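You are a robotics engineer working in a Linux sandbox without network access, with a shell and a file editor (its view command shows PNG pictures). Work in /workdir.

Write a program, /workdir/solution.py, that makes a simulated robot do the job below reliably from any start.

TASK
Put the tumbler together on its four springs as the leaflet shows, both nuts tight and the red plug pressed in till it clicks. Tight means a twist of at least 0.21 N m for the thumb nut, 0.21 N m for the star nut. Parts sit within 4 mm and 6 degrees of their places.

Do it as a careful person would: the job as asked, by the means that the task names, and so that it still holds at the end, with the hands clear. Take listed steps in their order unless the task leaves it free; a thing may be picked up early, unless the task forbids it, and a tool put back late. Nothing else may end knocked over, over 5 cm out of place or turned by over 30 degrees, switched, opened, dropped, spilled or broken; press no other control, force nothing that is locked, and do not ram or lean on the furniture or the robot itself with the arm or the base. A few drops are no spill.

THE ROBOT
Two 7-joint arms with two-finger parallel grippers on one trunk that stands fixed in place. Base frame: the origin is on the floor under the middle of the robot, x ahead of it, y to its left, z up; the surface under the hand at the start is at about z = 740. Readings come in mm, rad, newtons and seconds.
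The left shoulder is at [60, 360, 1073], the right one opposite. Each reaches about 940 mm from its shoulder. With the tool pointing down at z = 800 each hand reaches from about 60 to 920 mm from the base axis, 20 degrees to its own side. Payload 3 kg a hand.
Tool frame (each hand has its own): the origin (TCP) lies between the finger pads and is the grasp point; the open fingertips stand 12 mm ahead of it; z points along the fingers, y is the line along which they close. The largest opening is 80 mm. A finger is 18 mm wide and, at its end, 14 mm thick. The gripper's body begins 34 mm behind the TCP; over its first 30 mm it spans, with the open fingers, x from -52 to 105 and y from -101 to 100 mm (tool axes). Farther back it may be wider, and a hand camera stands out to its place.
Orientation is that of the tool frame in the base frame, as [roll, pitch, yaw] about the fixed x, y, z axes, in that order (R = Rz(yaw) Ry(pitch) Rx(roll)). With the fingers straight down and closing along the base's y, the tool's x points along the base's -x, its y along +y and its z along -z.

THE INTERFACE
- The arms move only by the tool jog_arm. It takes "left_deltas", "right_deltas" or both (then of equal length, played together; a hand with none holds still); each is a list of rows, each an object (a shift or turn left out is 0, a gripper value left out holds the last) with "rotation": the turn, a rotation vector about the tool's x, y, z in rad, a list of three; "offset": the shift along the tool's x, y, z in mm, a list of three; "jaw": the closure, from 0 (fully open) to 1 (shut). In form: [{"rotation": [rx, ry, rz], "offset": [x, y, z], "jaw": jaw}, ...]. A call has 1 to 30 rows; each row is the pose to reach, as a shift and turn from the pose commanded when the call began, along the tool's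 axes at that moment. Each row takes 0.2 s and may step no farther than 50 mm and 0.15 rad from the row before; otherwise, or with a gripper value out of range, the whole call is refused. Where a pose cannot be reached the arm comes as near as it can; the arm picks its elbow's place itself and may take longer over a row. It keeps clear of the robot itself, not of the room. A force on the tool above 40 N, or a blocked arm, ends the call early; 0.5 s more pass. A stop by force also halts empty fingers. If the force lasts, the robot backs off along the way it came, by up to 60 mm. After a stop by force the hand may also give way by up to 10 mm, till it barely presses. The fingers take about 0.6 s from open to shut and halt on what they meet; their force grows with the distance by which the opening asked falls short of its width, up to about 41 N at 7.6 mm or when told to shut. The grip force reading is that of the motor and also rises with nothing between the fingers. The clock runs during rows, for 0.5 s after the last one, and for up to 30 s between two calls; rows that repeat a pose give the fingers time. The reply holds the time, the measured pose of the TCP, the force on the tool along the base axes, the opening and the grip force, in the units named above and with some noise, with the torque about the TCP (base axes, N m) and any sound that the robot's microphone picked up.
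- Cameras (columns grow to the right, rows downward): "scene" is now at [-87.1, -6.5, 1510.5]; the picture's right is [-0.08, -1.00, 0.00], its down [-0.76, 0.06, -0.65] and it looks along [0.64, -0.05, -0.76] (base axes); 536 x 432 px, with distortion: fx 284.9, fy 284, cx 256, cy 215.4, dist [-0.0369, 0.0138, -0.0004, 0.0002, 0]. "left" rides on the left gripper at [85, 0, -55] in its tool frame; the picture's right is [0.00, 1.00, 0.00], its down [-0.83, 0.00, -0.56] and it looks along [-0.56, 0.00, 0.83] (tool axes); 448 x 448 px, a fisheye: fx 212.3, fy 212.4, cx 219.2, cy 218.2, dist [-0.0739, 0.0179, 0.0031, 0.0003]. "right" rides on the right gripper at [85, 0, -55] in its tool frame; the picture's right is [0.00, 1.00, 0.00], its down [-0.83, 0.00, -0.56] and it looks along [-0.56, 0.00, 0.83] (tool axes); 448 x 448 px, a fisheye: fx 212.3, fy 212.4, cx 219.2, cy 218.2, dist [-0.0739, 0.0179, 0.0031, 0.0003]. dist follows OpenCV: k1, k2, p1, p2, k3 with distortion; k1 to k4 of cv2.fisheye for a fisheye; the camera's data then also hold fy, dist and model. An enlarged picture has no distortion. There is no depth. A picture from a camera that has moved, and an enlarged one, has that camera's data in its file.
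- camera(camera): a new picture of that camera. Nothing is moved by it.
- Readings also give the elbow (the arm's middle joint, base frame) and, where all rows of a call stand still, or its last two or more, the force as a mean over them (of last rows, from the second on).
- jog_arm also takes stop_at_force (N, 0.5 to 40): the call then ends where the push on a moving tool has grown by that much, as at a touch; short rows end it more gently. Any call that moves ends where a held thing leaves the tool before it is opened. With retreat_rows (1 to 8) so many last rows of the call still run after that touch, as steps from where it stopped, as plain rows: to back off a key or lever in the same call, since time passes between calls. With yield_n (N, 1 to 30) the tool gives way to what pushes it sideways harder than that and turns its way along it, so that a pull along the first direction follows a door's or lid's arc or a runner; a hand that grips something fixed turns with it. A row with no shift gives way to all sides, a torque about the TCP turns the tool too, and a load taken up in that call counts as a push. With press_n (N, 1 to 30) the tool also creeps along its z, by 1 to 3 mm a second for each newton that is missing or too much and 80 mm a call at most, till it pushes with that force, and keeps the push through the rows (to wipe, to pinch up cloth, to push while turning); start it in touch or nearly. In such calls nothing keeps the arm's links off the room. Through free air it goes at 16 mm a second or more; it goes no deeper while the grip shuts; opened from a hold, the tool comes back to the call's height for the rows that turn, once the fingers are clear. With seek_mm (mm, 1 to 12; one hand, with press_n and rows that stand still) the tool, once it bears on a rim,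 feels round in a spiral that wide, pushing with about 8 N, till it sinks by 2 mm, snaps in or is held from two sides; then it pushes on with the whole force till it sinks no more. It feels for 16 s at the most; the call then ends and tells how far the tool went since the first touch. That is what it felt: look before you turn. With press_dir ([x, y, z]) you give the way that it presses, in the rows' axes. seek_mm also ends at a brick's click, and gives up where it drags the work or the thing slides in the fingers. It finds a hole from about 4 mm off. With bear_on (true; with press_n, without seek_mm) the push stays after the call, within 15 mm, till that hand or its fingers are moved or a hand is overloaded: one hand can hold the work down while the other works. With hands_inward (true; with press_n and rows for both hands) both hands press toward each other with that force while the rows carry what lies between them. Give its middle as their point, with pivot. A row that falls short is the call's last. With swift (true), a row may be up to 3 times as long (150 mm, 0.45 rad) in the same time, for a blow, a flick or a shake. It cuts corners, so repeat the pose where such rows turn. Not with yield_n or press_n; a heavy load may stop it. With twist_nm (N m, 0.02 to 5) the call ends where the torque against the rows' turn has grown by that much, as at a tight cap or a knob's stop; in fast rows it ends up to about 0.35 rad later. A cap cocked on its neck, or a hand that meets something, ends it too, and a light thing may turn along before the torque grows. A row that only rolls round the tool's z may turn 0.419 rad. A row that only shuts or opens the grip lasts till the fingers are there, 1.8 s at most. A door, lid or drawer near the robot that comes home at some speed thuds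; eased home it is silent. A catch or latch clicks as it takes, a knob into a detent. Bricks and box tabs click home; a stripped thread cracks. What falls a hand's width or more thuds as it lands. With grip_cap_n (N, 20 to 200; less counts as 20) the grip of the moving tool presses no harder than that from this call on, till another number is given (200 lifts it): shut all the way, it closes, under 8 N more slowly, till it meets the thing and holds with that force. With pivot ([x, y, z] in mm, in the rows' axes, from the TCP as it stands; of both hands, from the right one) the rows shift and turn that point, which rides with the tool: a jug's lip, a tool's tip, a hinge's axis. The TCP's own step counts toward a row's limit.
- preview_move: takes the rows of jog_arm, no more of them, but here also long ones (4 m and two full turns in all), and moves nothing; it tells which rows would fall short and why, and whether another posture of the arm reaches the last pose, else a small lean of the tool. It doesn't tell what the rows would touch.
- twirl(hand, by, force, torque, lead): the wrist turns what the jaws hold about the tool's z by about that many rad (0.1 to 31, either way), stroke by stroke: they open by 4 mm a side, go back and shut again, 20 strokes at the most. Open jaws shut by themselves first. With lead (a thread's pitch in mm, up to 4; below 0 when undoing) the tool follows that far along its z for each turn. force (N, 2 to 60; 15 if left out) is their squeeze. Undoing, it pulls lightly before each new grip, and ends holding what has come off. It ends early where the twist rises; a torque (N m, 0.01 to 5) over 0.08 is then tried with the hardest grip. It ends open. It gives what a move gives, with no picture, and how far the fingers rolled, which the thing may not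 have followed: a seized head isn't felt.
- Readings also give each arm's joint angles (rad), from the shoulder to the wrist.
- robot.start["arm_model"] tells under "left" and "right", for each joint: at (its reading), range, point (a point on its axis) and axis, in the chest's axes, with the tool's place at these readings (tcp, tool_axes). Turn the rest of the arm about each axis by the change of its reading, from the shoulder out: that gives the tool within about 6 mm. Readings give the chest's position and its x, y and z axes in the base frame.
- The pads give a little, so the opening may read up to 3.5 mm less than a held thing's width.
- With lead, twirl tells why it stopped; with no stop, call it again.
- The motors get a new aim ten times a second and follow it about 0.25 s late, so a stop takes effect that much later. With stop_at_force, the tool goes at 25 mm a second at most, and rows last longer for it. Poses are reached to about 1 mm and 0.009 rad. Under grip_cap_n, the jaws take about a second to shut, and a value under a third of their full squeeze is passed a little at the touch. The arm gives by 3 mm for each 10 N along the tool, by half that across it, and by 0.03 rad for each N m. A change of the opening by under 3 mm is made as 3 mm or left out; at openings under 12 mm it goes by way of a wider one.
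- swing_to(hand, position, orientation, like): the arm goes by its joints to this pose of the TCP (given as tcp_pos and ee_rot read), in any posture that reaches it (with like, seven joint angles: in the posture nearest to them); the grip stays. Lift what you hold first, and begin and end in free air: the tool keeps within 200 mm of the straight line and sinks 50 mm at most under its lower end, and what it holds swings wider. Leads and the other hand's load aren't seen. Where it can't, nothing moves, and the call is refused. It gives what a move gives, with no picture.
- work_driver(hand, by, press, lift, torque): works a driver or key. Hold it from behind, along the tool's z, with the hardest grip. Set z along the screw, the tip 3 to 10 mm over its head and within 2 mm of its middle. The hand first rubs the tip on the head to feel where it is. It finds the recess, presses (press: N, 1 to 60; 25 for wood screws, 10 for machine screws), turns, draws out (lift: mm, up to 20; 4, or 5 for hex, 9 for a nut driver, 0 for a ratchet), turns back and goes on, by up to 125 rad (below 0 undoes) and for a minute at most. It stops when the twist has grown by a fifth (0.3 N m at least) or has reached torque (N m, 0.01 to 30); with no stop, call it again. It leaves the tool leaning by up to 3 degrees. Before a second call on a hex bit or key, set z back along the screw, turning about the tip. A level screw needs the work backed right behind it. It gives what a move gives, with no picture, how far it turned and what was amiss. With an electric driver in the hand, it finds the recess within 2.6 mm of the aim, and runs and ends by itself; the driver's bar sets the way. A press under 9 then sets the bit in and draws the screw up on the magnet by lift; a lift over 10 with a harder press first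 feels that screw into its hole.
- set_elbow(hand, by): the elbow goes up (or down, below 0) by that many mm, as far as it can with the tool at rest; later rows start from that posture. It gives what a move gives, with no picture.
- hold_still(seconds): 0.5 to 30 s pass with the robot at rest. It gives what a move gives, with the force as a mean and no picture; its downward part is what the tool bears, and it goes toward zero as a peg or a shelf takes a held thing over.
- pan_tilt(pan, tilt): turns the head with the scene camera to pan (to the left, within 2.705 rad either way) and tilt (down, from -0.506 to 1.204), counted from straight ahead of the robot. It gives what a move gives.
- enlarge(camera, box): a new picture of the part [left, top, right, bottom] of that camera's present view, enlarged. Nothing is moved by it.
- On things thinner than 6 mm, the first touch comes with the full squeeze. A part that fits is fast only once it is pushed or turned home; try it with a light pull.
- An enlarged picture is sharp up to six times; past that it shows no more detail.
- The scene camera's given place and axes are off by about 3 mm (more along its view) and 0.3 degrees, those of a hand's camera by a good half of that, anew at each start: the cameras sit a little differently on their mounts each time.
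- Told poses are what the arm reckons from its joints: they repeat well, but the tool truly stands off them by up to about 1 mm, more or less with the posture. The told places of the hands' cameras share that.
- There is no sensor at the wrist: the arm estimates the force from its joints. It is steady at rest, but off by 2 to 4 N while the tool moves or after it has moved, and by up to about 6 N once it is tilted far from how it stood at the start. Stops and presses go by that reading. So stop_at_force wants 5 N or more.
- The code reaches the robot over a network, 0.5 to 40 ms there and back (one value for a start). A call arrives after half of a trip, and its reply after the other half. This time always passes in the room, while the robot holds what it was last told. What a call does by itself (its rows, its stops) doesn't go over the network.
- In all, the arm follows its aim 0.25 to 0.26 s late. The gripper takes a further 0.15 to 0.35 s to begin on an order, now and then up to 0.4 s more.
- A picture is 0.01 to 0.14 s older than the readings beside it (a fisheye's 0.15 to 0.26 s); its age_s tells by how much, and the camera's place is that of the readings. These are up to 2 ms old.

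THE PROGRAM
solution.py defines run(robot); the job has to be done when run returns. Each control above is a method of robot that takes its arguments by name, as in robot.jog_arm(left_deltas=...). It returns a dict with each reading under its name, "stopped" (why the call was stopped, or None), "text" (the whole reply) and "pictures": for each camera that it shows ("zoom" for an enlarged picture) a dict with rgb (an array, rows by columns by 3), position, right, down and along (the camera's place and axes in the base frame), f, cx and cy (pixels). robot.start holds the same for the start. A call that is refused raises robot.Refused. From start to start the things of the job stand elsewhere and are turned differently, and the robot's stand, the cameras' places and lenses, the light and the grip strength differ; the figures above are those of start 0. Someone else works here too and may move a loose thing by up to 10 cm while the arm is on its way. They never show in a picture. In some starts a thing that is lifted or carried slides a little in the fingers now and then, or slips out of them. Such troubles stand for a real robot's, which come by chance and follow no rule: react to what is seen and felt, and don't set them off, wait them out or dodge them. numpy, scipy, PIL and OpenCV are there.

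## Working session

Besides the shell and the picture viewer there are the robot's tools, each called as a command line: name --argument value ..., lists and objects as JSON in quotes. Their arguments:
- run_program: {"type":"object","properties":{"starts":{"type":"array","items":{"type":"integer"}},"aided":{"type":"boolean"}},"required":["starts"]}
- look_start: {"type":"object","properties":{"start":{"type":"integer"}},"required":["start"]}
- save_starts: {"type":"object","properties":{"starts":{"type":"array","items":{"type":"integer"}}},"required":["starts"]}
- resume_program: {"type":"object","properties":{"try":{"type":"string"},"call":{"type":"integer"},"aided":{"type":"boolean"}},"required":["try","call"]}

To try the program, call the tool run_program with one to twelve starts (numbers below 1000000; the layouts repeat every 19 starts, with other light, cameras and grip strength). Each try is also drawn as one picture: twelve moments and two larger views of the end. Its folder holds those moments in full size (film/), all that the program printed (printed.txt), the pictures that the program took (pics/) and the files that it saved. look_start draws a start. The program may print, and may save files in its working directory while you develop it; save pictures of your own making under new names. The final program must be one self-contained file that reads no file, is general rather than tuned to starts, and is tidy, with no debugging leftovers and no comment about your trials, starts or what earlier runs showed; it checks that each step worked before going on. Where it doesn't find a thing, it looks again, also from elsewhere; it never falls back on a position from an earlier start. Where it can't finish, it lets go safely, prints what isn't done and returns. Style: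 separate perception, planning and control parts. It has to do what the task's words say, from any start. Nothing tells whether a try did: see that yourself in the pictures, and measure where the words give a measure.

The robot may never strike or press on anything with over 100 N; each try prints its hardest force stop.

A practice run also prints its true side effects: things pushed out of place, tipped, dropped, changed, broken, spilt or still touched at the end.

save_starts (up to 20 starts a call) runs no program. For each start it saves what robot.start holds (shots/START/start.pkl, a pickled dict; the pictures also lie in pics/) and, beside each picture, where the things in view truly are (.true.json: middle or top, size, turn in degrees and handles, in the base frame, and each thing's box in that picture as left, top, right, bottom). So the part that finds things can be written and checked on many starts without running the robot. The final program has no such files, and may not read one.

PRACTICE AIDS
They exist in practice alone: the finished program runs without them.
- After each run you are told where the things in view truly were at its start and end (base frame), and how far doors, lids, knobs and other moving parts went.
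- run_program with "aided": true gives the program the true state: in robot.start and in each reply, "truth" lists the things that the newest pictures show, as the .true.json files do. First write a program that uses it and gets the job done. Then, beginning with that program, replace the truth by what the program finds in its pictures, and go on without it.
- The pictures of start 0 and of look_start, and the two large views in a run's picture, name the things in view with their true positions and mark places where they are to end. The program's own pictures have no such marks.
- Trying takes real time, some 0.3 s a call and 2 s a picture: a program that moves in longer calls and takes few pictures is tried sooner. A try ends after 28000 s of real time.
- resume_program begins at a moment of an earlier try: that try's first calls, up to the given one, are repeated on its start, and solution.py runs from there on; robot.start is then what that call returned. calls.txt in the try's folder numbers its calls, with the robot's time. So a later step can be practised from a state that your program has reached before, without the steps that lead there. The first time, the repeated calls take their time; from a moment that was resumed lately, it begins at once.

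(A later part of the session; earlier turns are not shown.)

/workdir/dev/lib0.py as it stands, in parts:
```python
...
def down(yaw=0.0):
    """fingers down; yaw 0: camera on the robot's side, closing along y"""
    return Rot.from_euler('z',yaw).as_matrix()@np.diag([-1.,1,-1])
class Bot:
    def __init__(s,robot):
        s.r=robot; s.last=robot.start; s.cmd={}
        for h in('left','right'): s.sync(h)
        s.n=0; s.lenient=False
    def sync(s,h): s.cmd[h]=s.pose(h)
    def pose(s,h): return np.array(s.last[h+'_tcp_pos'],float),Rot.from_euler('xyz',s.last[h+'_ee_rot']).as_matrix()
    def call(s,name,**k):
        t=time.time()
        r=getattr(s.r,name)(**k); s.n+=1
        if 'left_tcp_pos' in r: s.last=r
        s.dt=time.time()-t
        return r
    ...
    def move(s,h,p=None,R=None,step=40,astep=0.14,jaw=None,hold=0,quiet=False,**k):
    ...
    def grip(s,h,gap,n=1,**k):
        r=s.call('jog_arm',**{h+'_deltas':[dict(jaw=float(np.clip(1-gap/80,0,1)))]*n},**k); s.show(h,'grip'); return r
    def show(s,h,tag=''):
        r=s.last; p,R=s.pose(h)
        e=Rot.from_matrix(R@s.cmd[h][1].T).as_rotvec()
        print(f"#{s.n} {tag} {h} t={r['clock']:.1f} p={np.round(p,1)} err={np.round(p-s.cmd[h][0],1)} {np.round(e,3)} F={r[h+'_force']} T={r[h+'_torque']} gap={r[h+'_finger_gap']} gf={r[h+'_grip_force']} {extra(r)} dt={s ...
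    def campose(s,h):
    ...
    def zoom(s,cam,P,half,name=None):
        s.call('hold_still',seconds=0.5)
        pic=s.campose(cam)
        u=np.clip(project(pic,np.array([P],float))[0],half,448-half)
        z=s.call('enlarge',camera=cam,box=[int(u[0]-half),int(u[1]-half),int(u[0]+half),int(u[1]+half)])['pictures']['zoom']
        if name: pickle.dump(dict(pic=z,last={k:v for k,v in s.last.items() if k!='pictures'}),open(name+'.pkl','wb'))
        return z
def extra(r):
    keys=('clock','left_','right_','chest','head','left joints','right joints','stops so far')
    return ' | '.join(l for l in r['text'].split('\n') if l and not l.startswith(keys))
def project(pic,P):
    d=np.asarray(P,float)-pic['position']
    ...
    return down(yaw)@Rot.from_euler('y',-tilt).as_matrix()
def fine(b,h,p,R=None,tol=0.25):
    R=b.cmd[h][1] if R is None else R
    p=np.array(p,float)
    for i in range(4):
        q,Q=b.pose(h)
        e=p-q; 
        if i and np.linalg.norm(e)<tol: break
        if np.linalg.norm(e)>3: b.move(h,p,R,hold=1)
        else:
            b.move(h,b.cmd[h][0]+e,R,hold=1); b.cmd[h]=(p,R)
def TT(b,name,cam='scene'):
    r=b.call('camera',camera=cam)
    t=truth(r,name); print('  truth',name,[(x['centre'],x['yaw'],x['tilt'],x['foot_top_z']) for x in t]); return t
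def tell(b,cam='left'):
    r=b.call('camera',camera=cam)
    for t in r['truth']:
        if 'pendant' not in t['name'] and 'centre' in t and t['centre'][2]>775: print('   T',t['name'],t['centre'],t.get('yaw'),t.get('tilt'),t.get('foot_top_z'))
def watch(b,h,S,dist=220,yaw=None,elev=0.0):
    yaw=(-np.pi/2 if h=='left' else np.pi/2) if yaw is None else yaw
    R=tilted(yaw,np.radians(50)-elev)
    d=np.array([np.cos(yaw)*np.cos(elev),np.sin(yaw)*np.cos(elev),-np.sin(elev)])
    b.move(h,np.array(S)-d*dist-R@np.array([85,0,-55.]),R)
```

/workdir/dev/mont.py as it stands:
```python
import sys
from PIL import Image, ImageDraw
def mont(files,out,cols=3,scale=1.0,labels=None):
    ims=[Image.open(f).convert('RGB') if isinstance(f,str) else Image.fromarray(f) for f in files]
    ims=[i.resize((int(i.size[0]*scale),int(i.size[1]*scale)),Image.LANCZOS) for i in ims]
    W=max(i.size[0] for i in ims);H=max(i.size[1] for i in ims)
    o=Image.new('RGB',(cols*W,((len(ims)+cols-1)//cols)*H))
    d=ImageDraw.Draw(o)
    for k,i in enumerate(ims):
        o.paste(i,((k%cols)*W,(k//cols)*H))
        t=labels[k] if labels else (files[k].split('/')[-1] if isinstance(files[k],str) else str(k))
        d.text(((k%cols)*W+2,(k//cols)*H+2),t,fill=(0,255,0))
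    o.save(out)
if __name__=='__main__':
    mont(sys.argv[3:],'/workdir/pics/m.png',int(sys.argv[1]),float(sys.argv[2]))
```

View /workdir/pics/m.png

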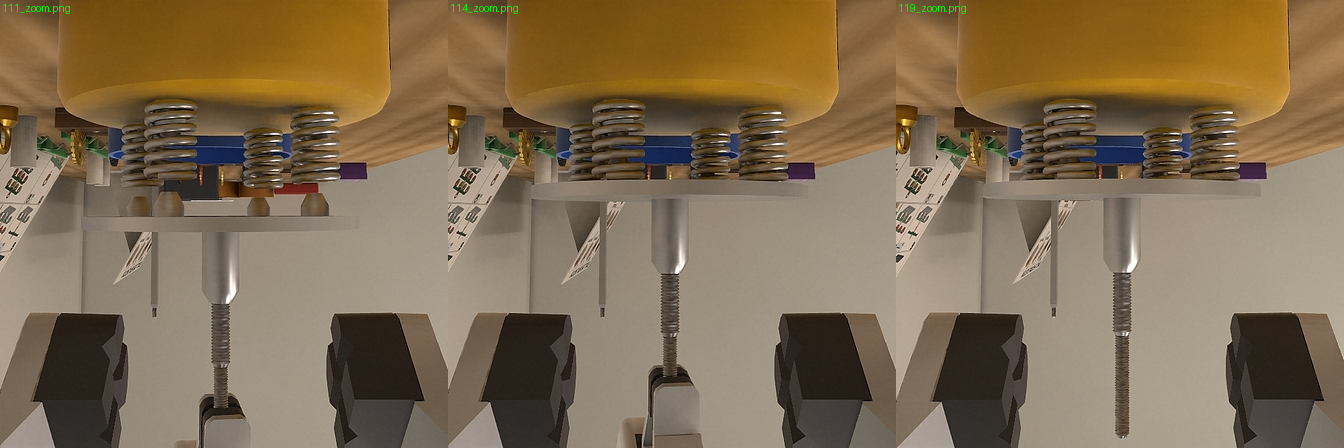

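```bash
cd /workdir; python3 - <<'EOF'
s=open('dev/lib0.py').read()
s=s.replace("""    return ' | '.join(l for l in r['text'].split('\\n') if l and not l.startswith(keys))""","""    return ' | '.join(l for l in r['text'].split('\\n') if l and not l.startswith(keys)).replace("the force on the tool changed by as much as was asked; the commanded pose now lies on the row's line, as far along as the tool got","TOUCH")""")
s=s[:s.index('def fine')]+'''def fine(b,h,p,R=None,tol=0.6):
    R=b.cmd[h][1] if R is None else R
    p=np.array(p,float)
    b.move(h,p,R,hold=1)
    e=p-b.pose(h)[0]
    if np.linalg.norm(e[:2])>tol:
        b.move(h,b.cmd[h][0]+0.7*e,R,hold=1); b.cmd[h]=(p,R)
'''+s[s.index('def TT'):]
open('dev/lib0.py','w').write(s)
EOF
cat > dev/e5.py <<'EOF'
def run(robot):
    b=Bot(robot)
    C=np.array([539,-16.]); h='left'
    P=[555,165]
    off=np.array([0,65.5])
    b.move(h,[*(P+off),960],down(0),jaw=0.7)
    fine(b,h,[*(P+off),802])
    b.grip(h,0,grip_cap_n=200)
    b.move(h,[*(P+off),810],step=3)
    tell(b,h)
    b.move(h,[*(P+off),1010])
    tell(b,h)
    b.move(h,[*(C+off),1010])
    tell(b,h)
    watch(b,'right',[*C,900],260)
    b.zoom('right',[*C,940],70)
    b.move(h,[*(C+off),945],step=10,stop_at_force=8)
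    b.move(h,[*(C+off),890],step=4,stop_at_force=6)
    b.zoom('right',[*C,900],70)
    tell(b,h)
    b.grip(h,20)
    b.move(h,[*(C+off),1000])
    tell(b,h)
    b.move(h,[540,330,1020])
    watch(b,'left',[*C,900],260,elev=0.5)
    h='right'
    b.move(h,[540,-250,1000],down(0),jaw=0.4)
    P=TT(b,'clamp washer',h)[0]['centre']
    b.move(h,[P[0],P[1],1000])
    b.move(h,[P[0],P[1],800])
    fine(b,h,[P[0],P[1],754.5])
    b.grip(h,0,grip_cap_n=20)
    b.move(h,[P[0],P[1],960])
    fine(b,h,[*C,952])
    b.zoom('left',[*C,920],40)
    b.zoom('right',[*C,940],50)
    b.move(h,[*C,890],step=3,stop_at_force=6)
    b.zoom('left',[*C,900],40)
    b.grip(h,42)
    b.move(h,[*C,960])
    b.zoom('left',[*C,900],40)
    tell(b,h)
    b.move(h,[640,-200,960])
    P=TT(b,'thumb nut',h)[0]['centre']
    b.move(h,[P[0],P[1],960])
    b.move(h,[P[0],P[1],800])
    P=TT(b,'thumb nut',h)[0]['centre']
    fine(b,h,[P[0],P[1],758])
    b.zoom('right',P,40)
    b.grip(h,0,grip_cap_n=20)
    b.move(h,[P[0],P[1],960])
    fine(b,h,[*C,956])
    b.zoom('left',[*C,920],40)
    b.zoom('right',[*C,940],50)
    b.move(h,[*C,890],step=3,stop_at_force=6)
    b.zoom('left',[*C,900],40)
    tell(b,h)
EOF
cat dev/lib0.py dev/e5.py > solution.py; tail -2 runs/006_start0/calls.txt
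```

```text
102 117.8 s enlarge
103 117.8 s camera
```

resume_program --try "006_start0" --call 103 --aided true

```text
start 0: the program crashed; ended at 161 s after 33 calls; force stops 0; side effects: tumbler washer is still touched; picture: runs/007_start0/film.png
truly, at the start (base frame, mm): tumbler base middle [539.0, -16.0, 776.0], turned -107.0 degrees; coil spring middle [377.0, 72.0, 755.0], turned 113.0 degrees; coil spring middle [346.0, -108.0, 755.0], turned 156.0 degrees; coil spring middle [669.0, -228.0, 755.0], turned 125.0 degrees; coil spring middle [641.0, -326.0, 755.0], turned -132.0 degrees; shaker plate middle [708.0, 69.0, 796.0], turned -100.0 degrees; tumbler bowl middle [555.0, 165.0, 770.0], turned -90.0 degrees; clamp washer middle [664.0, -106.0, 744.0], turned -64.0 degrees; tumbler lid middle [559.0, -217.0, 751.0], turned 179.0 degrees; rubber washer middle [730.0, -86.0, 744.0], turned -168.0 degrees; thumb nut middle [671.0, -166.0, 747.0], turned 42.0 degrees; star nut middle [768.0, -335.0, 749.0], turned -111.0 degrees; filler plug middle [405.0, -178.0, 749.0], turned 134.0 degrees; gold fan pendant middle [577.0, 325.0, 770.0], turned -90.0 degrees; black fan pendant middle [541.0, 325.0, 770.0], turned -90.0 degrees; copper fan pendant middle [613.0, 325.0, 770.0], turned -90.0 degrees
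truly, at the end (base frame, mm): tumbler base middle [539.0, -16.0, 776.0], turned -107.0 degrees; coil spring middle [558.0, -54.0, 815.0], turned 113.0 degrees; coil spring middle [576.0, 4.0, 815.0], turned 158.0 degrees; coil spring middle [502.0, -36.0, 815.0], turned -131.0 degrees; shaker plate middle [539.0, -16.0, 877.0], turned -108.0 degrees; tumbler bowl middle [539.0, -17.0, 865.0], turned -89.0 degrees; clamp washer middle [539.0, -17.0, 941.0], turned -68.0 degrees; tumbler lid middle [559.0, -217.0, 751.0], turned 179.0 degrees; thumb nut middle [671.0, -166.0, 747.0], turned 42.0 degrees; star nut middle [768.0, -335.0, 749.0], turned -111.0 degrees; filler plug middle [405.0, -178.0, 749.0], turned 134.0 degrees; black fan pendant middle [541.0, 325.0, 770.0], turned -90.0 degrees; copper fan pendant middle [505.0, 325.0, 770.0], turned -90.0 degrees; gold fan pendant middle [577.0, 325.0, 770.0], turned -90.0 degrees; copper fan pendant middle [613.0, 325.0, 770.0], turned -90.0 degrees; black fan pendant middle [649.0, 325.0, 770.0], turned -90.0 degrees
141.8 p=[ 538.9  329.4 1022.6] err=[-1.1 -0.6  2.6] [0.004 0.003 0.004] F=[1.0, -0.4, -1.2] T=[0.12, -0.15, 0.07] gap=20.2 gf=0.0  dt=1.9
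#23 move left t=144.7 p=[ 538.5  111.8 1005. ] err=[-0.5 -1.2  0.6] [0.013 0.002 0.003] F=[0.0, -0.5, -1.2] T=[0.2, 0.06, 0.01] gap=20.2 gf=0.0  dt=3.3
#24 move right t=147.8 p=[ 539.7 -251.6  999.9] err=[-0.3 -1.6 -0.1] [-0.004  0.    -0.006] F=[0.9, -1.2, -0.8] T=[0.08, -0.11, -0.02] gap=48.6 gf=0.0  dt=2.6
  truth clamp washer [([664.0, -106.0, 744.0], -64.0, 0, [740.0, 749.0])]
#26 move right t=150.1 p=[ 664.4 -107.6 1000. ] err=[ 0.4 -1.6  0. ] [-0.002  0.    -0.002] F=[-0.2, -0.7, -0.1] T=[0.06, 0.02, 0.06] gap=48.6 gf=0.0  dt=1.7
#27 move right t=152.4 p=[ 663.9 -106.2  800.4] err=[-0.1 -0.2  0.4] [-0.002  0.    -0.002] F=[0.1, -0.9, -0.5] T=[-0.06, 0.08, -0.04] gap=48.6 gf=0.0  dt=2.7
#28 move right t=153.5 p=[ 664.3 -106.2  755.2] err=[ 0.3 -0.2  0.7] [-0.002  0.    -0.002] F=[0.0, -0.2, -0.3] T=[0.01, 0.09, -0.05] gap=48.6 gf=0.1  dt=1.0
#29 grip right t=155.4 p=[ 664.2 -106.2  755.3] err=[ 0.2 -0.2  0.8] [-0.002  0.    -0.002] F=[0.0, -0.2, -0.3] T=[0.04, 0.1, -0.05] gap=28.8 gf=18.5  dt=1.8
#30 move right t=157.2 p=[ 664.2 -107.1  959.8] err=[ 0.2 -1.1 -0.2] [-0.002  0.002 -0.002] F=[0.1, -0.5, 0.3] T=[-0.06, -0.06, 0.13] gap=28.8 gf=18.5  dt=2.4
#31 move right t=158.7 p=[539.9 -18.9 952. ] err=[ 0.9 -2.9  0. ] [ 0.008  0.009 -0.013] F=[3.2, -4.8, -1.2] T=[0.45, 0.45, -0.2] gap=28.8 gf=18.3  dt=2.2
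#32 move right t=159.6 p=[539.6 -17.  951.9] err=[ 1.2 -3.  -0.1] [ 0.014  0.011 -0.015] F=[3.1, -7.6, -1.1] T=[0.77, 0.3, -0.33] gap=28.8 gf=18.3  dt=1.9
Traceback (most recent call last):
  File "solution.py", line 134, in run
    b.zoom('left',[*C,920],40)
    ~~~~~~^^^^^^^^^^^^^^^^^^^^
  File "solution.py", line 55, in zoom
    pic=s.campose(cam)
  File "solution.py", line 52, in campose
    return dict(position=p+R@np.array([85,0,-55.]),right=R@np.array([0,1.,0]),down=R@np.array([-.8272,0,-.562]),along=R@np.array([-.562,0,.8272]),**{k:s.r.start['pictures'][h][k] for k in('f','fy','cx','cy','dist','model')})
                                                                                                                                                       ~~~~~~~~~~~~~~~~~~~~~^^^
KeyError: 'left'
```

```bash
cd /workdir; sed 's/ T=\[[^]]*\]//' runs/007_start0/printed.txt | grep -v -E "T (coil|tumbler base|leaflet)" | cut -c1-200 | head -26; head -3 runs/007_start0/calls.txt;  tail -3 runs/007_start0/calls.txt; python3 dev/mont.py 3 1 runs/007_start0/pics/*zoom.png runs/007_start0/film/11*
```

```text
#1 move left t=119.8 p=[555.2 230.2 959.9] err=[ 0.2 -0.3 -0.1] [-0.    -0.007 -0.008] F=[0.4, -1.4, -1.1] gap=24.3 gf=0.1  dt=1.8
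#2 move left t=121.3 p=[555.4 230.  801.4] err=[ 0.4 -0.5 -0.6] [ 0.004 -0.005 -0.007] F=[0.3, 0.3, -0.6] gap=24.3 gf=0.1  dt=2.1
#3 move left t=122.2 p=[555.5 229.9 801.4] err=[ 0.8 -0.9 -1. ] [ 0.004 -0.007 -0.007] F=[0.4, 0.3, -0.7] gap=24.3 gf=0.0  dt=0.8
#4 grip left t=123.3 p=[555.4 229.8 801.3] err=[ 0.4 -0.7 -0.7] [ 0.002 -0.005  0.002] F=[1.2, 0.5, -0.7] gap=4.2 gf=41.1  dt=1.3
#5 move left t=124.5 p=[555.4 230.4 809.5] err=[ 0.4 -0.1 -0.5] [-0.    -0.005 -0.   ] F=[-0.8, -0.6, -0.7] gap=4.2 gf=41.2  dt=2.3
   T shaker plate [539.0, -16.0, 877.0] -108.0 0 [821.0, 933.0]
   T tumbler bowl [556.0, 164.0, 778.0] -89.0 0 [748.0, 808.0]
#7 move left t=126.3 p=[ 554.4  230.9 1009.5] err=[-0.6  0.4 -0.5] [-0.    -0.003  0.004] F=[0.7, 0.2, -2.0] gap=4.2 gf=41.1  dt=3.2
   T shaker plate [539.0, -16.0, 877.0] -108.0 0 [821.0, 933.0]
   T tumbler bowl [555.0, 165.0, 978.0] -89.0 0 [948.0, 1008.0]
#9 move left t=127.8 p=[ 538.7   49.5 1010. ] err=[-0.3  0.   0. ] [-0.002 -0.003 -0.004] F=[0.6, 0.5, -1.8] gap=4.2 gf=40.9  dt=2.5
   T shaker plate [539.0, -16.0, 877.0] -108.0 0 [821.0, 933.0]
   T tumbler bowl [539.0, -16.0, 979.0] -90.0 0 [948.0, 1009.0]
#11 move right t=128.8 p=[ 539.4 -179.9  929.6] err=[ 0.4 -0.7 -0.2] [ 0.     0.001 -0.002] F=[1.4, -1.7, 0.1] gap=34.6 gf=0.2  dt=1.4
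#14 move left t=132.9 p=[538.8  49.5 945.1] err=[-0.2  0.   0.1] [-0.004 -0.005 -0.004] F=[-0.5, -0.1, -1.5] gap=4.2 gf=40.9  dt=4.4
#15 move left t=136.4 p=[539.4  49.1 897.9] err=[0. 0. 0.] [0. 0. 0.] F=[-0.9, 0.6, 1.1] gap=4.2 gf=40.7 stopped in row 14 (left hand): TOUCH dt=7.1
   T shaker plate [539.0, -16.0, 877.0] -108.0 0 [821.0, 933.0]
   T tumbler bowl [539.0, -17.0, 866.0] -90.0 1 [835.0, 897.0]
#19 grip left t=138.4 p=[539.1  49.  898.1] err=[-0.3 -0.1  0.2] [0.004 0.003 0.005] F=[0.8, -0.9, 0.8] gap=20.2 gf=0.0  dt=3.1
#20 move left t=139.6 p=[ 539.2   48.7 1000.3] err=[ 0.2 -0.8  0.3] [0.007 0.003 0.006] F=[1.1, -0.4, -0.5] gap=20.2 gf=0.2  dt=2.2
   T shaker plate [539.0, -16.0, 877.0] -108.0 0 [821.0, 933.0]
   T tumbler bowl [539.0, -17.0, 865.0] -89.0 0 [835.0, 895.0]
#22 move left t=141.8 p=[ 538.9  329.4 1022.6] err=[-1.1 -0.6  2.6] [0.004 0.003 0.004] F=[1.0, -0.4, -1.2] gap=20.2 gf=0.0  dt=1.9
#23 move left t=144.7 p=[ 538.5  111.8 1005. ] err=[-0.5 -1.2  0.6] [0.013 0.002 0.003] F=[0.0, -0.5, -1.2] gap=20.2 gf=0.0  dt=3.3
#24 move right t=147.8 p=[ 539.7 -251.6  999.9] err=[-0.3 -1.6 -0.1] [-0.004  0.    -0.006] F=[0.9, -1.2, -0.8] gap=48.6 gf=0.0  dt=2.6
  truth clamp washer [([664.0, -106.0, 744.0], -64.0, 0, [740.0, 749.0])]
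1 1.3 s jog_arm
2 2.7 s jog_arm
3 2.7 s camera
134 158.7 s jog_arm
135 159.6 s jog_arm
136 160.6 s hold_still
```

View /workdir/pics/m.png

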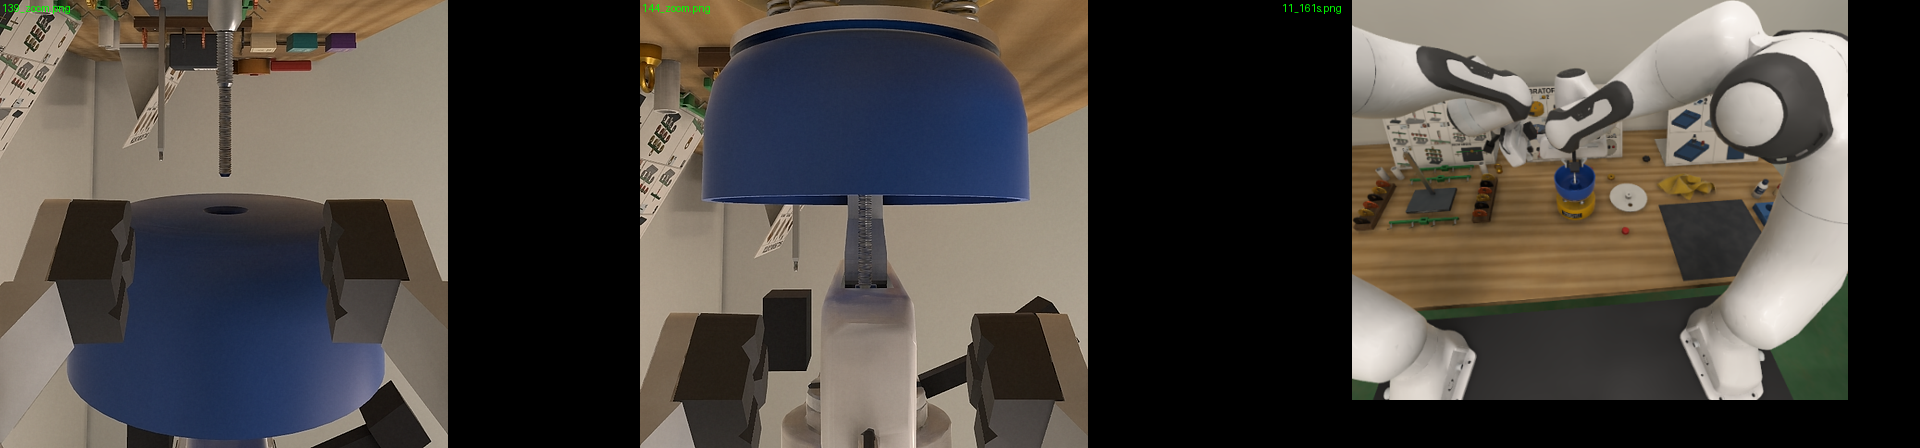

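```bash
cd /workdir; python3 - <<'EOF'
s=open('dev/lib0.py').read()
s=s.replace("""        p,R=s.pose(h)
        return dict(position""","""        p,R=s.pose(h)
        if h not in s.lens: s.lens[h]=s.call('camera',camera=h)['pictures'][h]
        return dict(position""").replace("s.r.start['pictures'][h][k]","s.lens[h][k]").replace("s.lenient=False","s.lenient=False; s.lens=dict(robot.start.get('pictures',{}))")
open('dev/lib0.py','w').write(s)
s=open('dev/e5.py').read()
a=s.index("    P=[555,165]"); b=s.index("    b.move(h,[540,330,1020])")
s=s[:a]+s[b:]
s=s.replace("watch(b,'left',[*C,900],260,elev=0.5)","watch(b,'left',[*C,900],340,elev=0.25); b.grip('left',80)").replace("40)\n    b.zoom('right',[*C,940]","38)\n    b.zoom('right',[*C,940]")
open('dev/e6.py','w').write(s)
EOF
cat dev/lib0.py dev/e6.py > solution.py
```

```text
(no output)
```

resume_program --try "007_start0" --call 124 --aided true

```text
start 0: the program ran to its end; ended at 191 s after 46 calls; force stops 0; side effects: tumbler nut is still touched; picture: runs/008_start0/film.png
truly, at the start (base frame, mm): tumbler base middle [539.0, -16.0, 776.0], turned -107.0 degrees; coil spring middle [377.0, 72.0, 755.0], turned 113.0 degrees; coil spring middle [346.0, -108.0, 755.0], turned 156.0 degrees; coil spring middle [669.0, -228.0, 755.0], turned 125.0 degrees; coil spring middle [641.0, -326.0, 755.0], turned -132.0 degrees; shaker plate middle [708.0, 69.0, 796.0], turned -100.0 degrees; tumbler bowl middle [555.0, 165.0, 770.0], turned -90.0 degrees; clamp washer middle [664.0, -106.0, 744.0], turned -64.0 degrees; tumbler lid middle [559.0, -217.0, 751.0], turned 179.0 degrees; rubber washer middle [730.0, -86.0, 744.0], turned -168.0 degrees; thumb nut middle [671.0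, -166.0, 747.0], turned 42.0 degrees; star nut middle [768.0, -335.0, 749.0], turned -111.0 degrees; filler plug middle [405.0, -178.0, 749.0], turned 134.0 degrees; gold fan pendant middle [577.0, 325.0, 770.0], turned -90.0 degrees; black fan pendant middle [541.0, 325.0, 770.0], turned -90.0 degrees; copper fan pendant middle [613.0, 325.0, 770.0], turned -90.0 degrees
truly, at the end (base frame, mm): tumbler base middle [539.0, -16.0, 776.0], turned -107.0 degrees; shaker plate middle [539.0, -16.0, 877.0], turned -108.0 degrees; tumbler bowl middle [539.0, -16.0, 865.0], turned -89.0 degrees; clamp washer middle [540.0, -16.0, 874.0], turned -69.0 degrees; tumbler lid middle [559.0, -217.0, 751.0], turned 179.0 degrees; thumb nut middle [539.0, -16.0, 893.0], turned 42.0 degrees; star nut middle [768.0, -335.0, 749.0], turned -111.0 degrees; filler plug middle [405.0, -178.0, 749.0], turned 134.0 degrees; black fan pendant middle [541.0, 325.0, 770.0], turned -90.0 degrees; copper fan pendant middle [505.0, 325.0, 770.0], turned -90.0 degrees; gold fan pendant middle [577.0, 325.0, 770.0], turned -90.0 degrees; copper fan pendant middle [613.0, 325.0, 770.0], turned -90.0 degrees; black fan pendant middle [649.0, 325.0, 770.0], turned -90.0 degrees; gold fan pendant middle [685.0, 325.0, 770.0], turned -90.0 degrees; eye nut middle [750.0, 295.0, 764.0], turned -90.0 degrees; spacer sleeve middle [750.0, 355.0, 767.0], turned -90.0 degrees
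T=[0.11, 0.04, -0.02] gap=29.1 gf=17.0 stopped in row 20 (right hand): TOUCH dt=5.6
#22 grip right t=169.4 p=[539.5 -16.1 898.6] err=[0. 0. 0.] [0. 0. 0.] F=[0.6, -1.0, 0.4] T=[0.09, 0.05, -0.02] gap=41.9 gf=0.0  dt=2.7
#23 move right t=170.4 p=[538.3 -16.2 959.7] err=[-0.7 -0.2 -0.3] [0. 0. 0.] F=[0.2, -0.6, -0.7] T=[0.15, 0.11, 0.04] gap=41.9 gf=0.1  dt=1.0
   T tumbler base [539.0, -16.0, 776.0] -107.0 0 [740.0, 813.0]
   T shaker plate [539.0, -16.0, 877.0] -108.0 0 [821.0, 933.0]
   T tumbler bowl [539.0, -17.0, 865.0] -89.0 0 [835.0, 895.0]
   T clamp washer [540.0, -16.0, 874.0] -69.0 0 [870.0, 879.0]
#27 move right t=173.2 p=[ 639.1 -200.   960.1] err=[-0.9  0.   0.1] [0.002 0.004 0.001] F=[0.2, 0.0, 0.0] T=[-0.08, 0.01, -0.15] gap=41.9 gf=0.1  dt=1.1
  truth thumb nut [([671.0, -166.0, 747.0], 42.0, 0, [740.0, 754.0])]
#29 move right t=174.1 p=[ 670.7 -166.2  960.5] err=[-0.3 -0.2  0.5] [-0.001  0.002 -0.001] F=[0.3, -1.6, 0.1] T=[0.14, -0.12, 0.0] gap=41.9 gf=0.0  dt=0.7
#30 move right t=175.4 p=[ 670.  -166.1  800.2] err=[-1.  -0.1  0.2] [-0.     0.    -0.001] F=[0.3, -0.5, 0.6] T=[0.16, 0.16, -0.06] gap=41.9 gf=0.1  dt=1.0
  truth thumb nut [([671.0, -166.0, 747.0], 42.0, 0, [740.0, 754.0])]
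#32 move right t=176.6 p=[ 670.1 -167.1  758. ] err=[-0.9 -1.1  0. ] [-0.     0.    -0.001] F=[0.0, -1.4, -0.3] T=[0.11, -0.17, -0.09] gap=41.9 gf=0.0  dt=0.8
#33 move right t=177.5 p=[ 670.7 -165.9  758.1] err=[-0.9 -0.7  0.1] [-0.     0.    -0.001] F=[-0.1, -0.5, 0.2] T=[-0.08, -0.17, 0.02] gap=41.9 gf=0.1  dt=1.0
#36 grip right t=180.1 p=[ 670.8 -166.   758. ] err=[-0.2  0.   0. ] [-0.     0.    -0.001] F=[-0.2, -0.2, 0.4] T=[-0.11, -0.19, 0.02] gap=29.4 gf=20.0  dt=1.3
#37 move right t=181.8 p=[ 670.7 -166.1  960.7] err=[-0.3 -0.1  0.7] [-0.001  0.002 -0.001] F=[0.3, -1.3, -0.3] T=[0.03, -0.03, -0.01] gap=29.4 gf=19.8  dt=1.7
#38 move right t=183.5 p=[539.1 -15.5 956.1] err=[0.1 0.5 0.1] [-0.     0.    -0.001] F=[0.0, -1.3, -0.1] T=[0.06, -0.14, 0.09] gap=29.4 gf=19.6  dt=1.7
#43 move right t=189.9 p=[538.9 -15.3 904.3] err=[0. 0. 0.] [0. 0. 0.] F=[0.0, -0.5, 1.4] T=[0.1, -0.05, 0.11] gap=29.4 gf=19.7 stopped in row 19 (right hand): TOUCH dt=4.9
   T tumbler base [539.0, -16.0, 776.0] -107.0 0 [740.0, 813.0]
   T shaker plate [539.0, -16.0, 877.0] -108.0 0 [821.0, 933.0]
   T tumbler bowl [539.0, -16.0, 865.0] -89.0 0 [835.0, 895.0]
   T clamp washer [540.0, -16.0, 874.0] -69.0 0 [870.0, 879.0]
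   T thumb nut [539.0, -16.0, 893.0] 42.0 0 [886.0, 900.0]
```

```bash
cd /workdir; tail -1 runs/008_start0/calls.txt; python3 dev/mont.py 5 0.85 runs/008_start0/pics/*zoom.png
```

```text
170 191.0 s camera
```

View /workdir/pics/m.png

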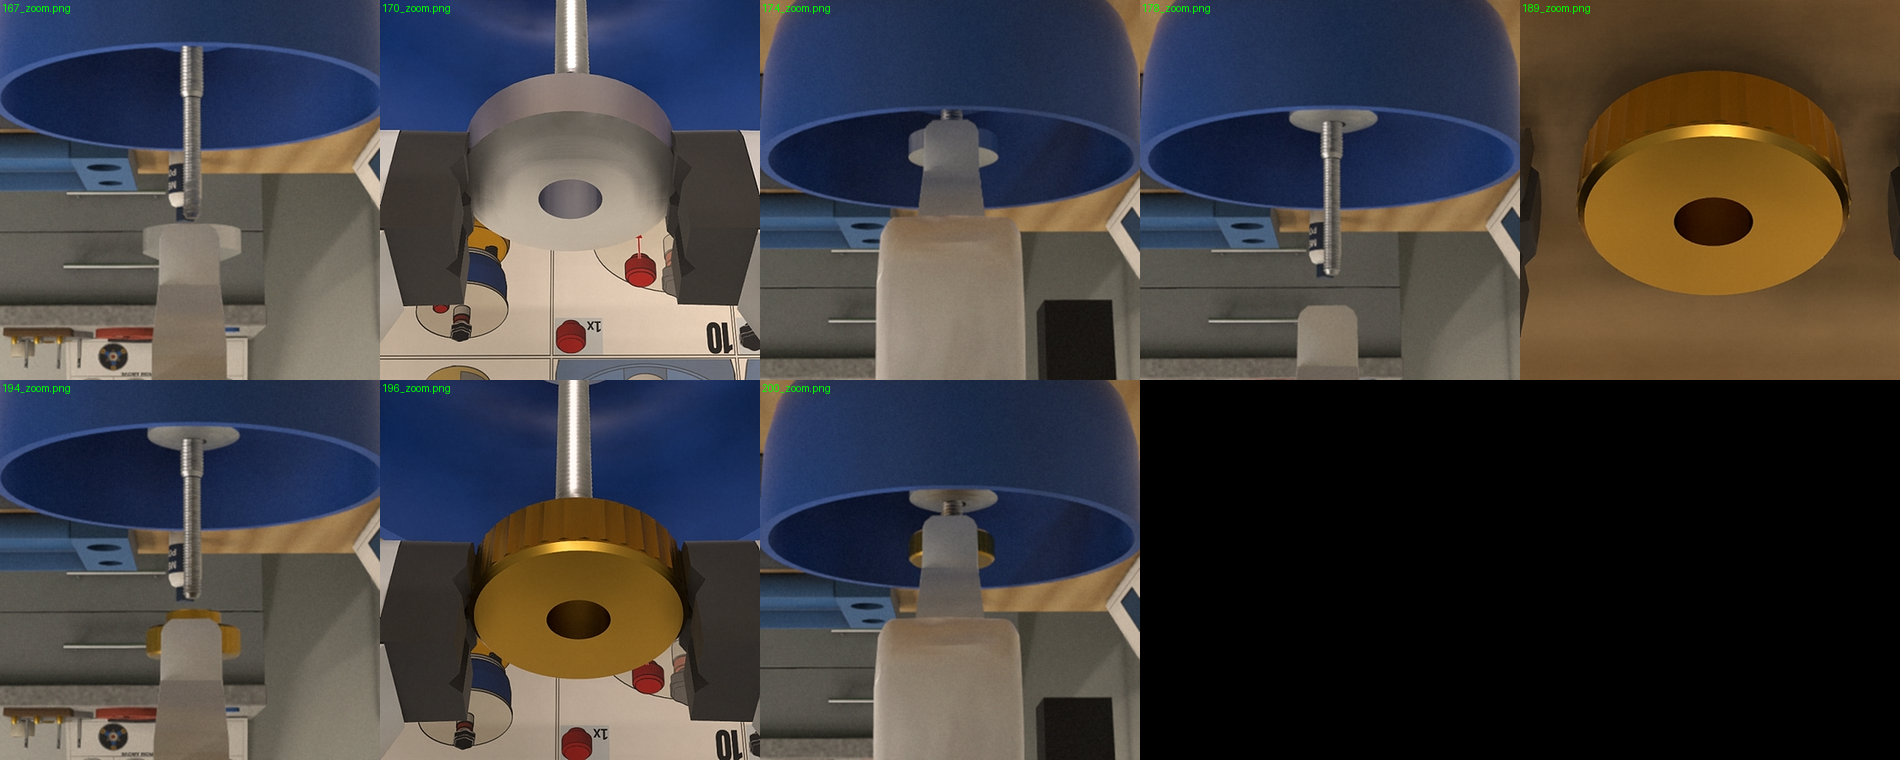

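```bash
cd /workdir; cat > dev/e7.py <<'EOF'
def run(robot):
    b=Bot(robot)
    C=np.array([539,-16.]); h='right'
    b.grip(h,38)
    b.move(h,[*b.cmd[h][0][:2],900])
    for i in range(4):
        r=b.call('twirl',hand=h,by=16,force=15,torque=0.3); b.sync(h); b.show(h,'twirl')
        print({k:v for k,v in r.items() if k not in('text','truth','pictures') and not k.startswith(('left_','right_','chest','head'))})
        b.zoom('left',[*C,900],40)
        tell(b,h)
EOF
cat dev/lib0.py dev/e7.py > solution.py
```

```text
(no output)
```

resume_program --try "008_start0" --call 170 --aided true

```text
start 0: the program ran to its end; ended at 405 s after 19 calls; force stops 0; side effects: none; picture: runs/009_start0/film.png
truly, at the start (base frame, mm): tumbler base middle [539.0, -16.0, 776.0], turned -107.0 degrees; coil spring middle [377.0, 72.0, 755.0], turned 113.0 degrees; coil spring middle [346.0, -108.0, 755.0], turned 156.0 degrees; coil spring middle [669.0, -228.0, 755.0], turned 125.0 degrees; coil spring middle [641.0, -326.0, 755.0], turned -132.0 degrees; shaker plate middle [708.0, 69.0, 796.0], turned -100.0 degrees; tumbler bowl middle [555.0, 165.0, 770.0], turned -90.0 degrees; clamp washer middle [664.0, -106.0, 744.0], turned -64.0 degrees; tumbler lid middle [559.0, -217.0, 751.0], turned 179.0 degrees; rubber washer middle [730.0, -86.0, 744.0], turned -168.0 degrees; thumb nut middle [671.0, -166.0, 747.0], turned 42.0 degrees; star nut middle [768.0, -335.0, 749.0], turned -111.0 degrees; filler plug middle [405.0, -178.0, 749.0], turned 134.0 degrees; gold fan pendant middle [577.0, 325.0, 770.0], turned -90.0 degrees; black fan pendant middle [541.0, 325.0, 770.0], turned -90.0 degrees; copper fan pendant middle [613.0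, 325.0, 770.0], turned -90.0 degrees
truly, at the end (base frame, mm): tumbler base middle [539.0, -16.0, 776.0], turned -107.0 degrees; coil spring middle [576.0, 4.0, 815.0], turned 159.0 degrees; coil spring middle [519.0, 21.0, 815.0], turned 124.0 degrees; shaker plate middle [539.0, -16.0, 877.0], turned -106.0 degrees; tumbler bowl middle [539.0, -16.0, 865.0], turned -88.0 degrees; clamp washer middle [539.0, -16.0, 874.0], turned -67.0 degrees; tumbler lid middle [559.0, -217.0, 751.0], turned 179.0 degrees; rubber washer middle [730.0, -86.0, 744.0], turned -168.0 degrees; thumb nut middle [539.0, -16.0, 886.0], turned 23.0 degrees; star nut middle [768.0, -335.0, 749.0], turned -111.0 degrees; filler plug middle [405.0, -178.0, 749.0], turned 134.0 degrees; black fan pendant middle [541.0, 325.0, 770.0], turned -90.0 degrees; copper fan pendant middle [505.0, 325.0, 770.0], turned -90.0 degrees; gold fan pendant middle [577.0, 325.0, 770.0], turned -90.0 degrees; copper fan pendant middle [613.0, 325.0, 770.0], turned -90.0 degrees; black fan pendant middle [649.0, 325.0, 770.0], turned -90.0 degrees
e [539.0, -16.0, 877.0] -109.0 0 [821.0, 933.0]
   T tumbler bowl [539.0, -16.0, 865.0] -90.0 0 [835.0, 895.0]
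   T clamp washer [540.0, -16.0, 874.0] -70.0 0 [870.0, 879.0]
   T thumb nut [539.0, -16.0, 890.0] -154.0 0 [883.0, 897.0]
#8 twirl right t=322.9 p=[538.9 -15.8 898.7] err=[0. 0. 0.] [0. 0. 0.] F=[0.6, -0.6, 0.3] T=[0.03, -0.04, 0.01] gap=45.4 gf=0.1 fingers rolled: 16.005 | strokes: 6 dt=179.3
{'stopped': None, 'clock': 322.9, 'fingers rolled': 16.005, 'strokes': 6}
   T tumbler base [539.0, -16.0, 776.0] -107.0 0 [740.0, 813.0]
   T coil spring [576.0, 3.0, 815.0] 158.0 0 [800.0, 830.0]
   T coil spring [519.0, 22.0, 815.0] 125.0 0 [800.0, 830.0]
   T shaker plate [539.0, -16.0, 877.0] -109.0 0 [821.0, 933.0]
   T tumbler bowl [539.0, -16.0, 865.0] -91.0 0 [835.0, 895.0]
   T clamp washer [539.0, -16.0, 874.0] -70.0 0 [870.0, 879.0]
   T thumb nut [539.0, -16.0, 887.0] 13.0 0 [880.0, 894.0]
#12 twirl right t=373.4 p=[538.7 -16.  899.2] err=[0. 0. 0.] [0. 0. 0.] F=[0.8, -1.8, -0.3] T=[0.21, -0.02, 0.05] gap=45.4 gf=0.0 fingers rolled: 8.273 | strokes: 5 | stopped: the twist at the wrist rose to the torque asked for dt=117.2
{'stopped': 'the twist at the wrist rose to the torque asked for', 'clock': 373.4, 'fingers rolled': 8.273, 'strokes': 5}
   T tumbler base [539.0, -16.0, 776.0] -107.0 0 [740.0, 813.0]
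   T coil spring [576.0, 3.0, 815.0] 158.0 0 [800.0, 830.0]
   T coil spring [519.0, 21.0, 815.0] 124.0 0 [800.0, 830.0]
   T shaker plate [539.0, -16.0, 877.0] -109.0 0 [821.0, 933.0]
   T tumbler bowl [539.0, -16.0, 865.0] -91.0 0 [835.0, 895.0]
   T clamp washer [539.0, -16.0, 874.0] -70.0 0 [870.0, 879.0]
   T thumb nut [539.0, -16.0, 886.0] 23.0 0 [879.0, 893.0]
#16 twirl right t=403.9 p=[538.7 -15.9 899.1] err=[0. 0. 0.] [0. 0. 0.] F=[0.9, -0.5, 0.1] T=[-0.07, 0.07, 0.05] gap=43.2 gf=0.0 fingers rolled: 3.054 | strokes: 4 | stopped: the twist at the wrist rose to the torque asked for dt=54.7
{'stopped': 'the twist at the wrist rose to the torque asked for', 'clock': 403.9, 'fingers rolled': 3.054, 'strokes': 4}
   T tumbler base [539.0, -16.0, 776.0] -107.0 0 [740.0, 813.0]
   T coil spring [576.0, 4.0, 815.0] 159.0 0 [800.0, 830.0]
   T coil spring [519.0, 21.0, 815.0] 124.0 0 [800.0, 830.0]
   T shaker plate [539.0, -16.0, 877.0] -106.0 0 [821.0, 933.0]
   T tumbler bowl [539.0, -16.0, 865.0] -88.0 0 [835.0, 895.0]
   T clamp washer [539.0, -16.0, 874.0] -67.0 0 [870.0, 879.0]
   T thumb nut [539.0, -16.0, 886.0] 23.0 0 [879.0, 893.0]
```

```bash
cd /workdir; d=$(ls -d runs/* | tail -1); cat $d/printed.txt; tail -22 $d/calls.txt
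```

```text
#1 grip right t=192.7 p=[539.  -15.5 904.3] err=[0. 0. 0.] [-0.001 -0.    -0.   ] F=[-0.1, -0.5, 1.4] T=[0.11, -0.04, 0.11] gap=38.4 gf=0.0  dt=2.1
#2 move right t=193.4 p=[539.1 -15.6 900.4] err=[ 0.1 -0.1  0.4] [0. 0. 0.] F=[-0.5, -0.1, 1.6] T=[-0.12, -0.08, 0.01] gap=38.4 gf=0.1  dt=0.6
#3 twirl right t=257.4 p=[538.5 -15.8 898.7] err=[0. 0. 0.] [0. 0. 0.] F=[0.7, -0.5, 0.2] T=[0.07, 0.25, 0.13] gap=45.4 gf=0.1 fingers rolled: 16.005 | strokes: 6 dt=139.4
{'stopped': None, 'clock': 257.4, 'fingers rolled': 16.005, 'strokes': 6}
   T tumbler base [539.0, -16.0, 776.0] -107.0 0 [740.0, 813.0]
   T coil spring [576.0, 3.0, 815.0] 158.0 0 [800.0, 830.0]
   T coil spring [519.0, 22.0, 815.0] 125.0 0 [800.0, 830.0]
   T shaker plate [539.0, -16.0, 877.0] -109.0 0 [821.0, 933.0]
   T tumbler bowl [539.0, -16.0, 865.0] -90.0 0 [835.0, 895.0]
   T clamp washer [540.0, -16.0, 874.0] -70.0 0 [870.0, 879.0]
   T thumb nut [539.0, -16.0, 890.0] -154.0 0 [883.0, 897.0]
#8 twirl right t=322.9 p=[538.9 -15.8 898.7] err=[0. 0. 0.] [0. 0. 0.] F=[0.6, -0.6, 0.3] T=[0.03, -0.04, 0.01] gap=45.4 gf=0.1 fingers rolled: 16.005 | strokes: 6 dt=179.3
{'stopped': None, 'clock': 322.9, 'fingers rolled': 16.005, 'strokes': 6}
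   T tumbler base [539.0, -16.0, 776.0] -107.0 0 [740.0, 813.0]
   T coil spring [576.0, 3.0, 815.0] 158.0 0 [800.0, 830.0]
   T coil spring [519.0, 22.0, 815.0] 125.0 0 [800.0, 830.0]
   T shaker plate [539.0, -16.0, 877.0] -109.0 0 [821.0, 933.0]
   T tumbler bowl [539.0, -16.0, 865.0] -91.0 0 [835.0, 895.0]
   T clamp washer [539.0, -16.0, 874.0] -70.0 0 [870.0, 879.0]
   T thumb nut [539.0, -16.0, 887.0] 13.0 0 [880.0, 894.0]
#12 twirl right t=373.4 p=[538.7 -16.  899.2] err=[0. 0. 0.] [0. 0. 0.] F=[0.8, -1.8, -0.3] T=[0.21, -0.02, 0.05] gap=45.4 gf=0.0 fingers rolled: 8.273 | strokes: 5 | stopped: the twist at the wrist rose to the torque asked for dt=117.2
{'stopped': 'the twist at the wrist rose to the torque asked for', 'clock': 373.4, 'fingers rolled': 8.273, 'strokes': 5}
   T tumbler base [539.0, -16.0, 776.0] -107.0 0 [740.0, 813.0]
   T coil spring [576.0, 3.0, 815.0] 158.0 0 [800.0, 830.0]
   T coil spring [519.0, 21.0, 815.0] 124.0 0 [800.0, 830.0]
   T shaker plate [539.0, -16.0, 877.0] -109.0 0 [821.0, 933.0]
   T tumbler bowl [539.0, -16.0, 865.0] -91.0 0 [835.0, 895.0]
   T clamp washer [539.0, -16.0, 874.0] -70.0 0 [870.0, 879.0]
   T thumb nut [539.0, -16.0, 886.0] 23.0 0 [879.0, 893.0]
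#16 twirl right t=403.9 p=[538.7 -15.9 899.1] err=[0. 0. 0.] [0. 0. 0.] F=[0.9, -0.5, 0.1] T=[-0.07, 0.07, 0.05] gap=43.2 gf=0.0 fingers rolled: 3.054 | strokes: 4 | stopped: the twist at the wrist rose to the torque asked for dt=54.7
{'stopped': 'the twist at the wrist rose to the torque asked for', 'clock': 403.9, 'fingers rolled': 3.054, 'strokes': 4}
   T tumbler base [539.0, -16.0, 776.0] -107.0 0 [740.0, 813.0]
   T coil spring [576.0, 4.0, 815.0] 159.0 0 [800.0, 830.0]
   T coil spring [519.0, 21.0, 815.0] 124.0 0 [800.0, 830.0]
   T shaker plate [539.0, -16.0, 877.0] -106.0 0 [821.0, 933.0]
   T tumbler bowl [539.0, -16.0, 865.0] -88.0 0 [835.0, 895.0]
   T clamp washer [539.0, -16.0, 874.0] -67.0 0 [870.0, 879.0]
   T thumb nut [539.0, -16.0, 886.0] 23.0 0 [879.0, 893.0]
168 191.0 s hold_still
169 191.0 s enlarge
170 191.0 s camera
171 192.7 s jog_arm
172 193.4 s jog_arm
173 257.4 s twirl
174 258.4 s hold_still
175 258.4 s camera
176 258.5 s enlarge
177 258.5 s camera
178 322.9 s twirl
179 323.9 s hold_still
180 324.0 s enlarge
181 324.0 s camera
182 373.4 s twirl
183 374.5 s hold_still
184 374.5 s enlarge
185 374.5 s camera
186 403.9 s twirl
187 404.9 s hold_still
188 405.0 s enlarge
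189 405.0 s camera
```

```bash
cd /workdir; cat >> dev/lib0.py <<'EOF'
def yaws(b,cam):
    r=b.call('camera',camera=cam)
    return ' '.join(f"{t['name'].split()[-1] if 'nut' not in t['name'] and 'washer' not in t['name'] else t['name'].split()[0]}:{t['yaw']:.0f}/{t['tilt']}/{t['centre'][2]:.0f}" for t in r['truth'] if t['name'] in ('tumbler base','shaker plate','tumbler bowl','thumb nut','clamp washer','star nut','tumbler lid','rubber washer') and (t['centre'][2]>775))
def roll(b,h,a,n=1,hold=2,**k):
    rows=[dict(rotation=[0,0,a*(i+1)/n]) for i in range(n)]
    r=b.call('jog_arm',**{h+'_deltas':rows+[rows[-1]]*hold},**k); b.sync(h); return r
EOF
cat > dev/e8.py <<'EOF'
def run(robot):
    b=Bot(robot); h='right'
    def log(tag):
        r=b.last; print(tag,r['clock'],'yaw %.1f'%np.degrees(r[h+'_ee_rot'][2]),'Tz',r[h+'_torque'][2],'F',r[h+'_force'],r[h+'_finger_gap'],extra(r),yaws(b,h))
    for a in (0.05,0.05,-0.05,-0.05,-0.05,0.05):
        roll(b,h,a); log('free')
    b.grip(h,0,grip_cap_n=200)
    for i in range(22):
        roll(b,h,0.035); log('turn')
    b.grip(h,40); log('open')
EOF
cat dev/lib0.py dev/e8.py > solution.py
```

```text
(no output)
```

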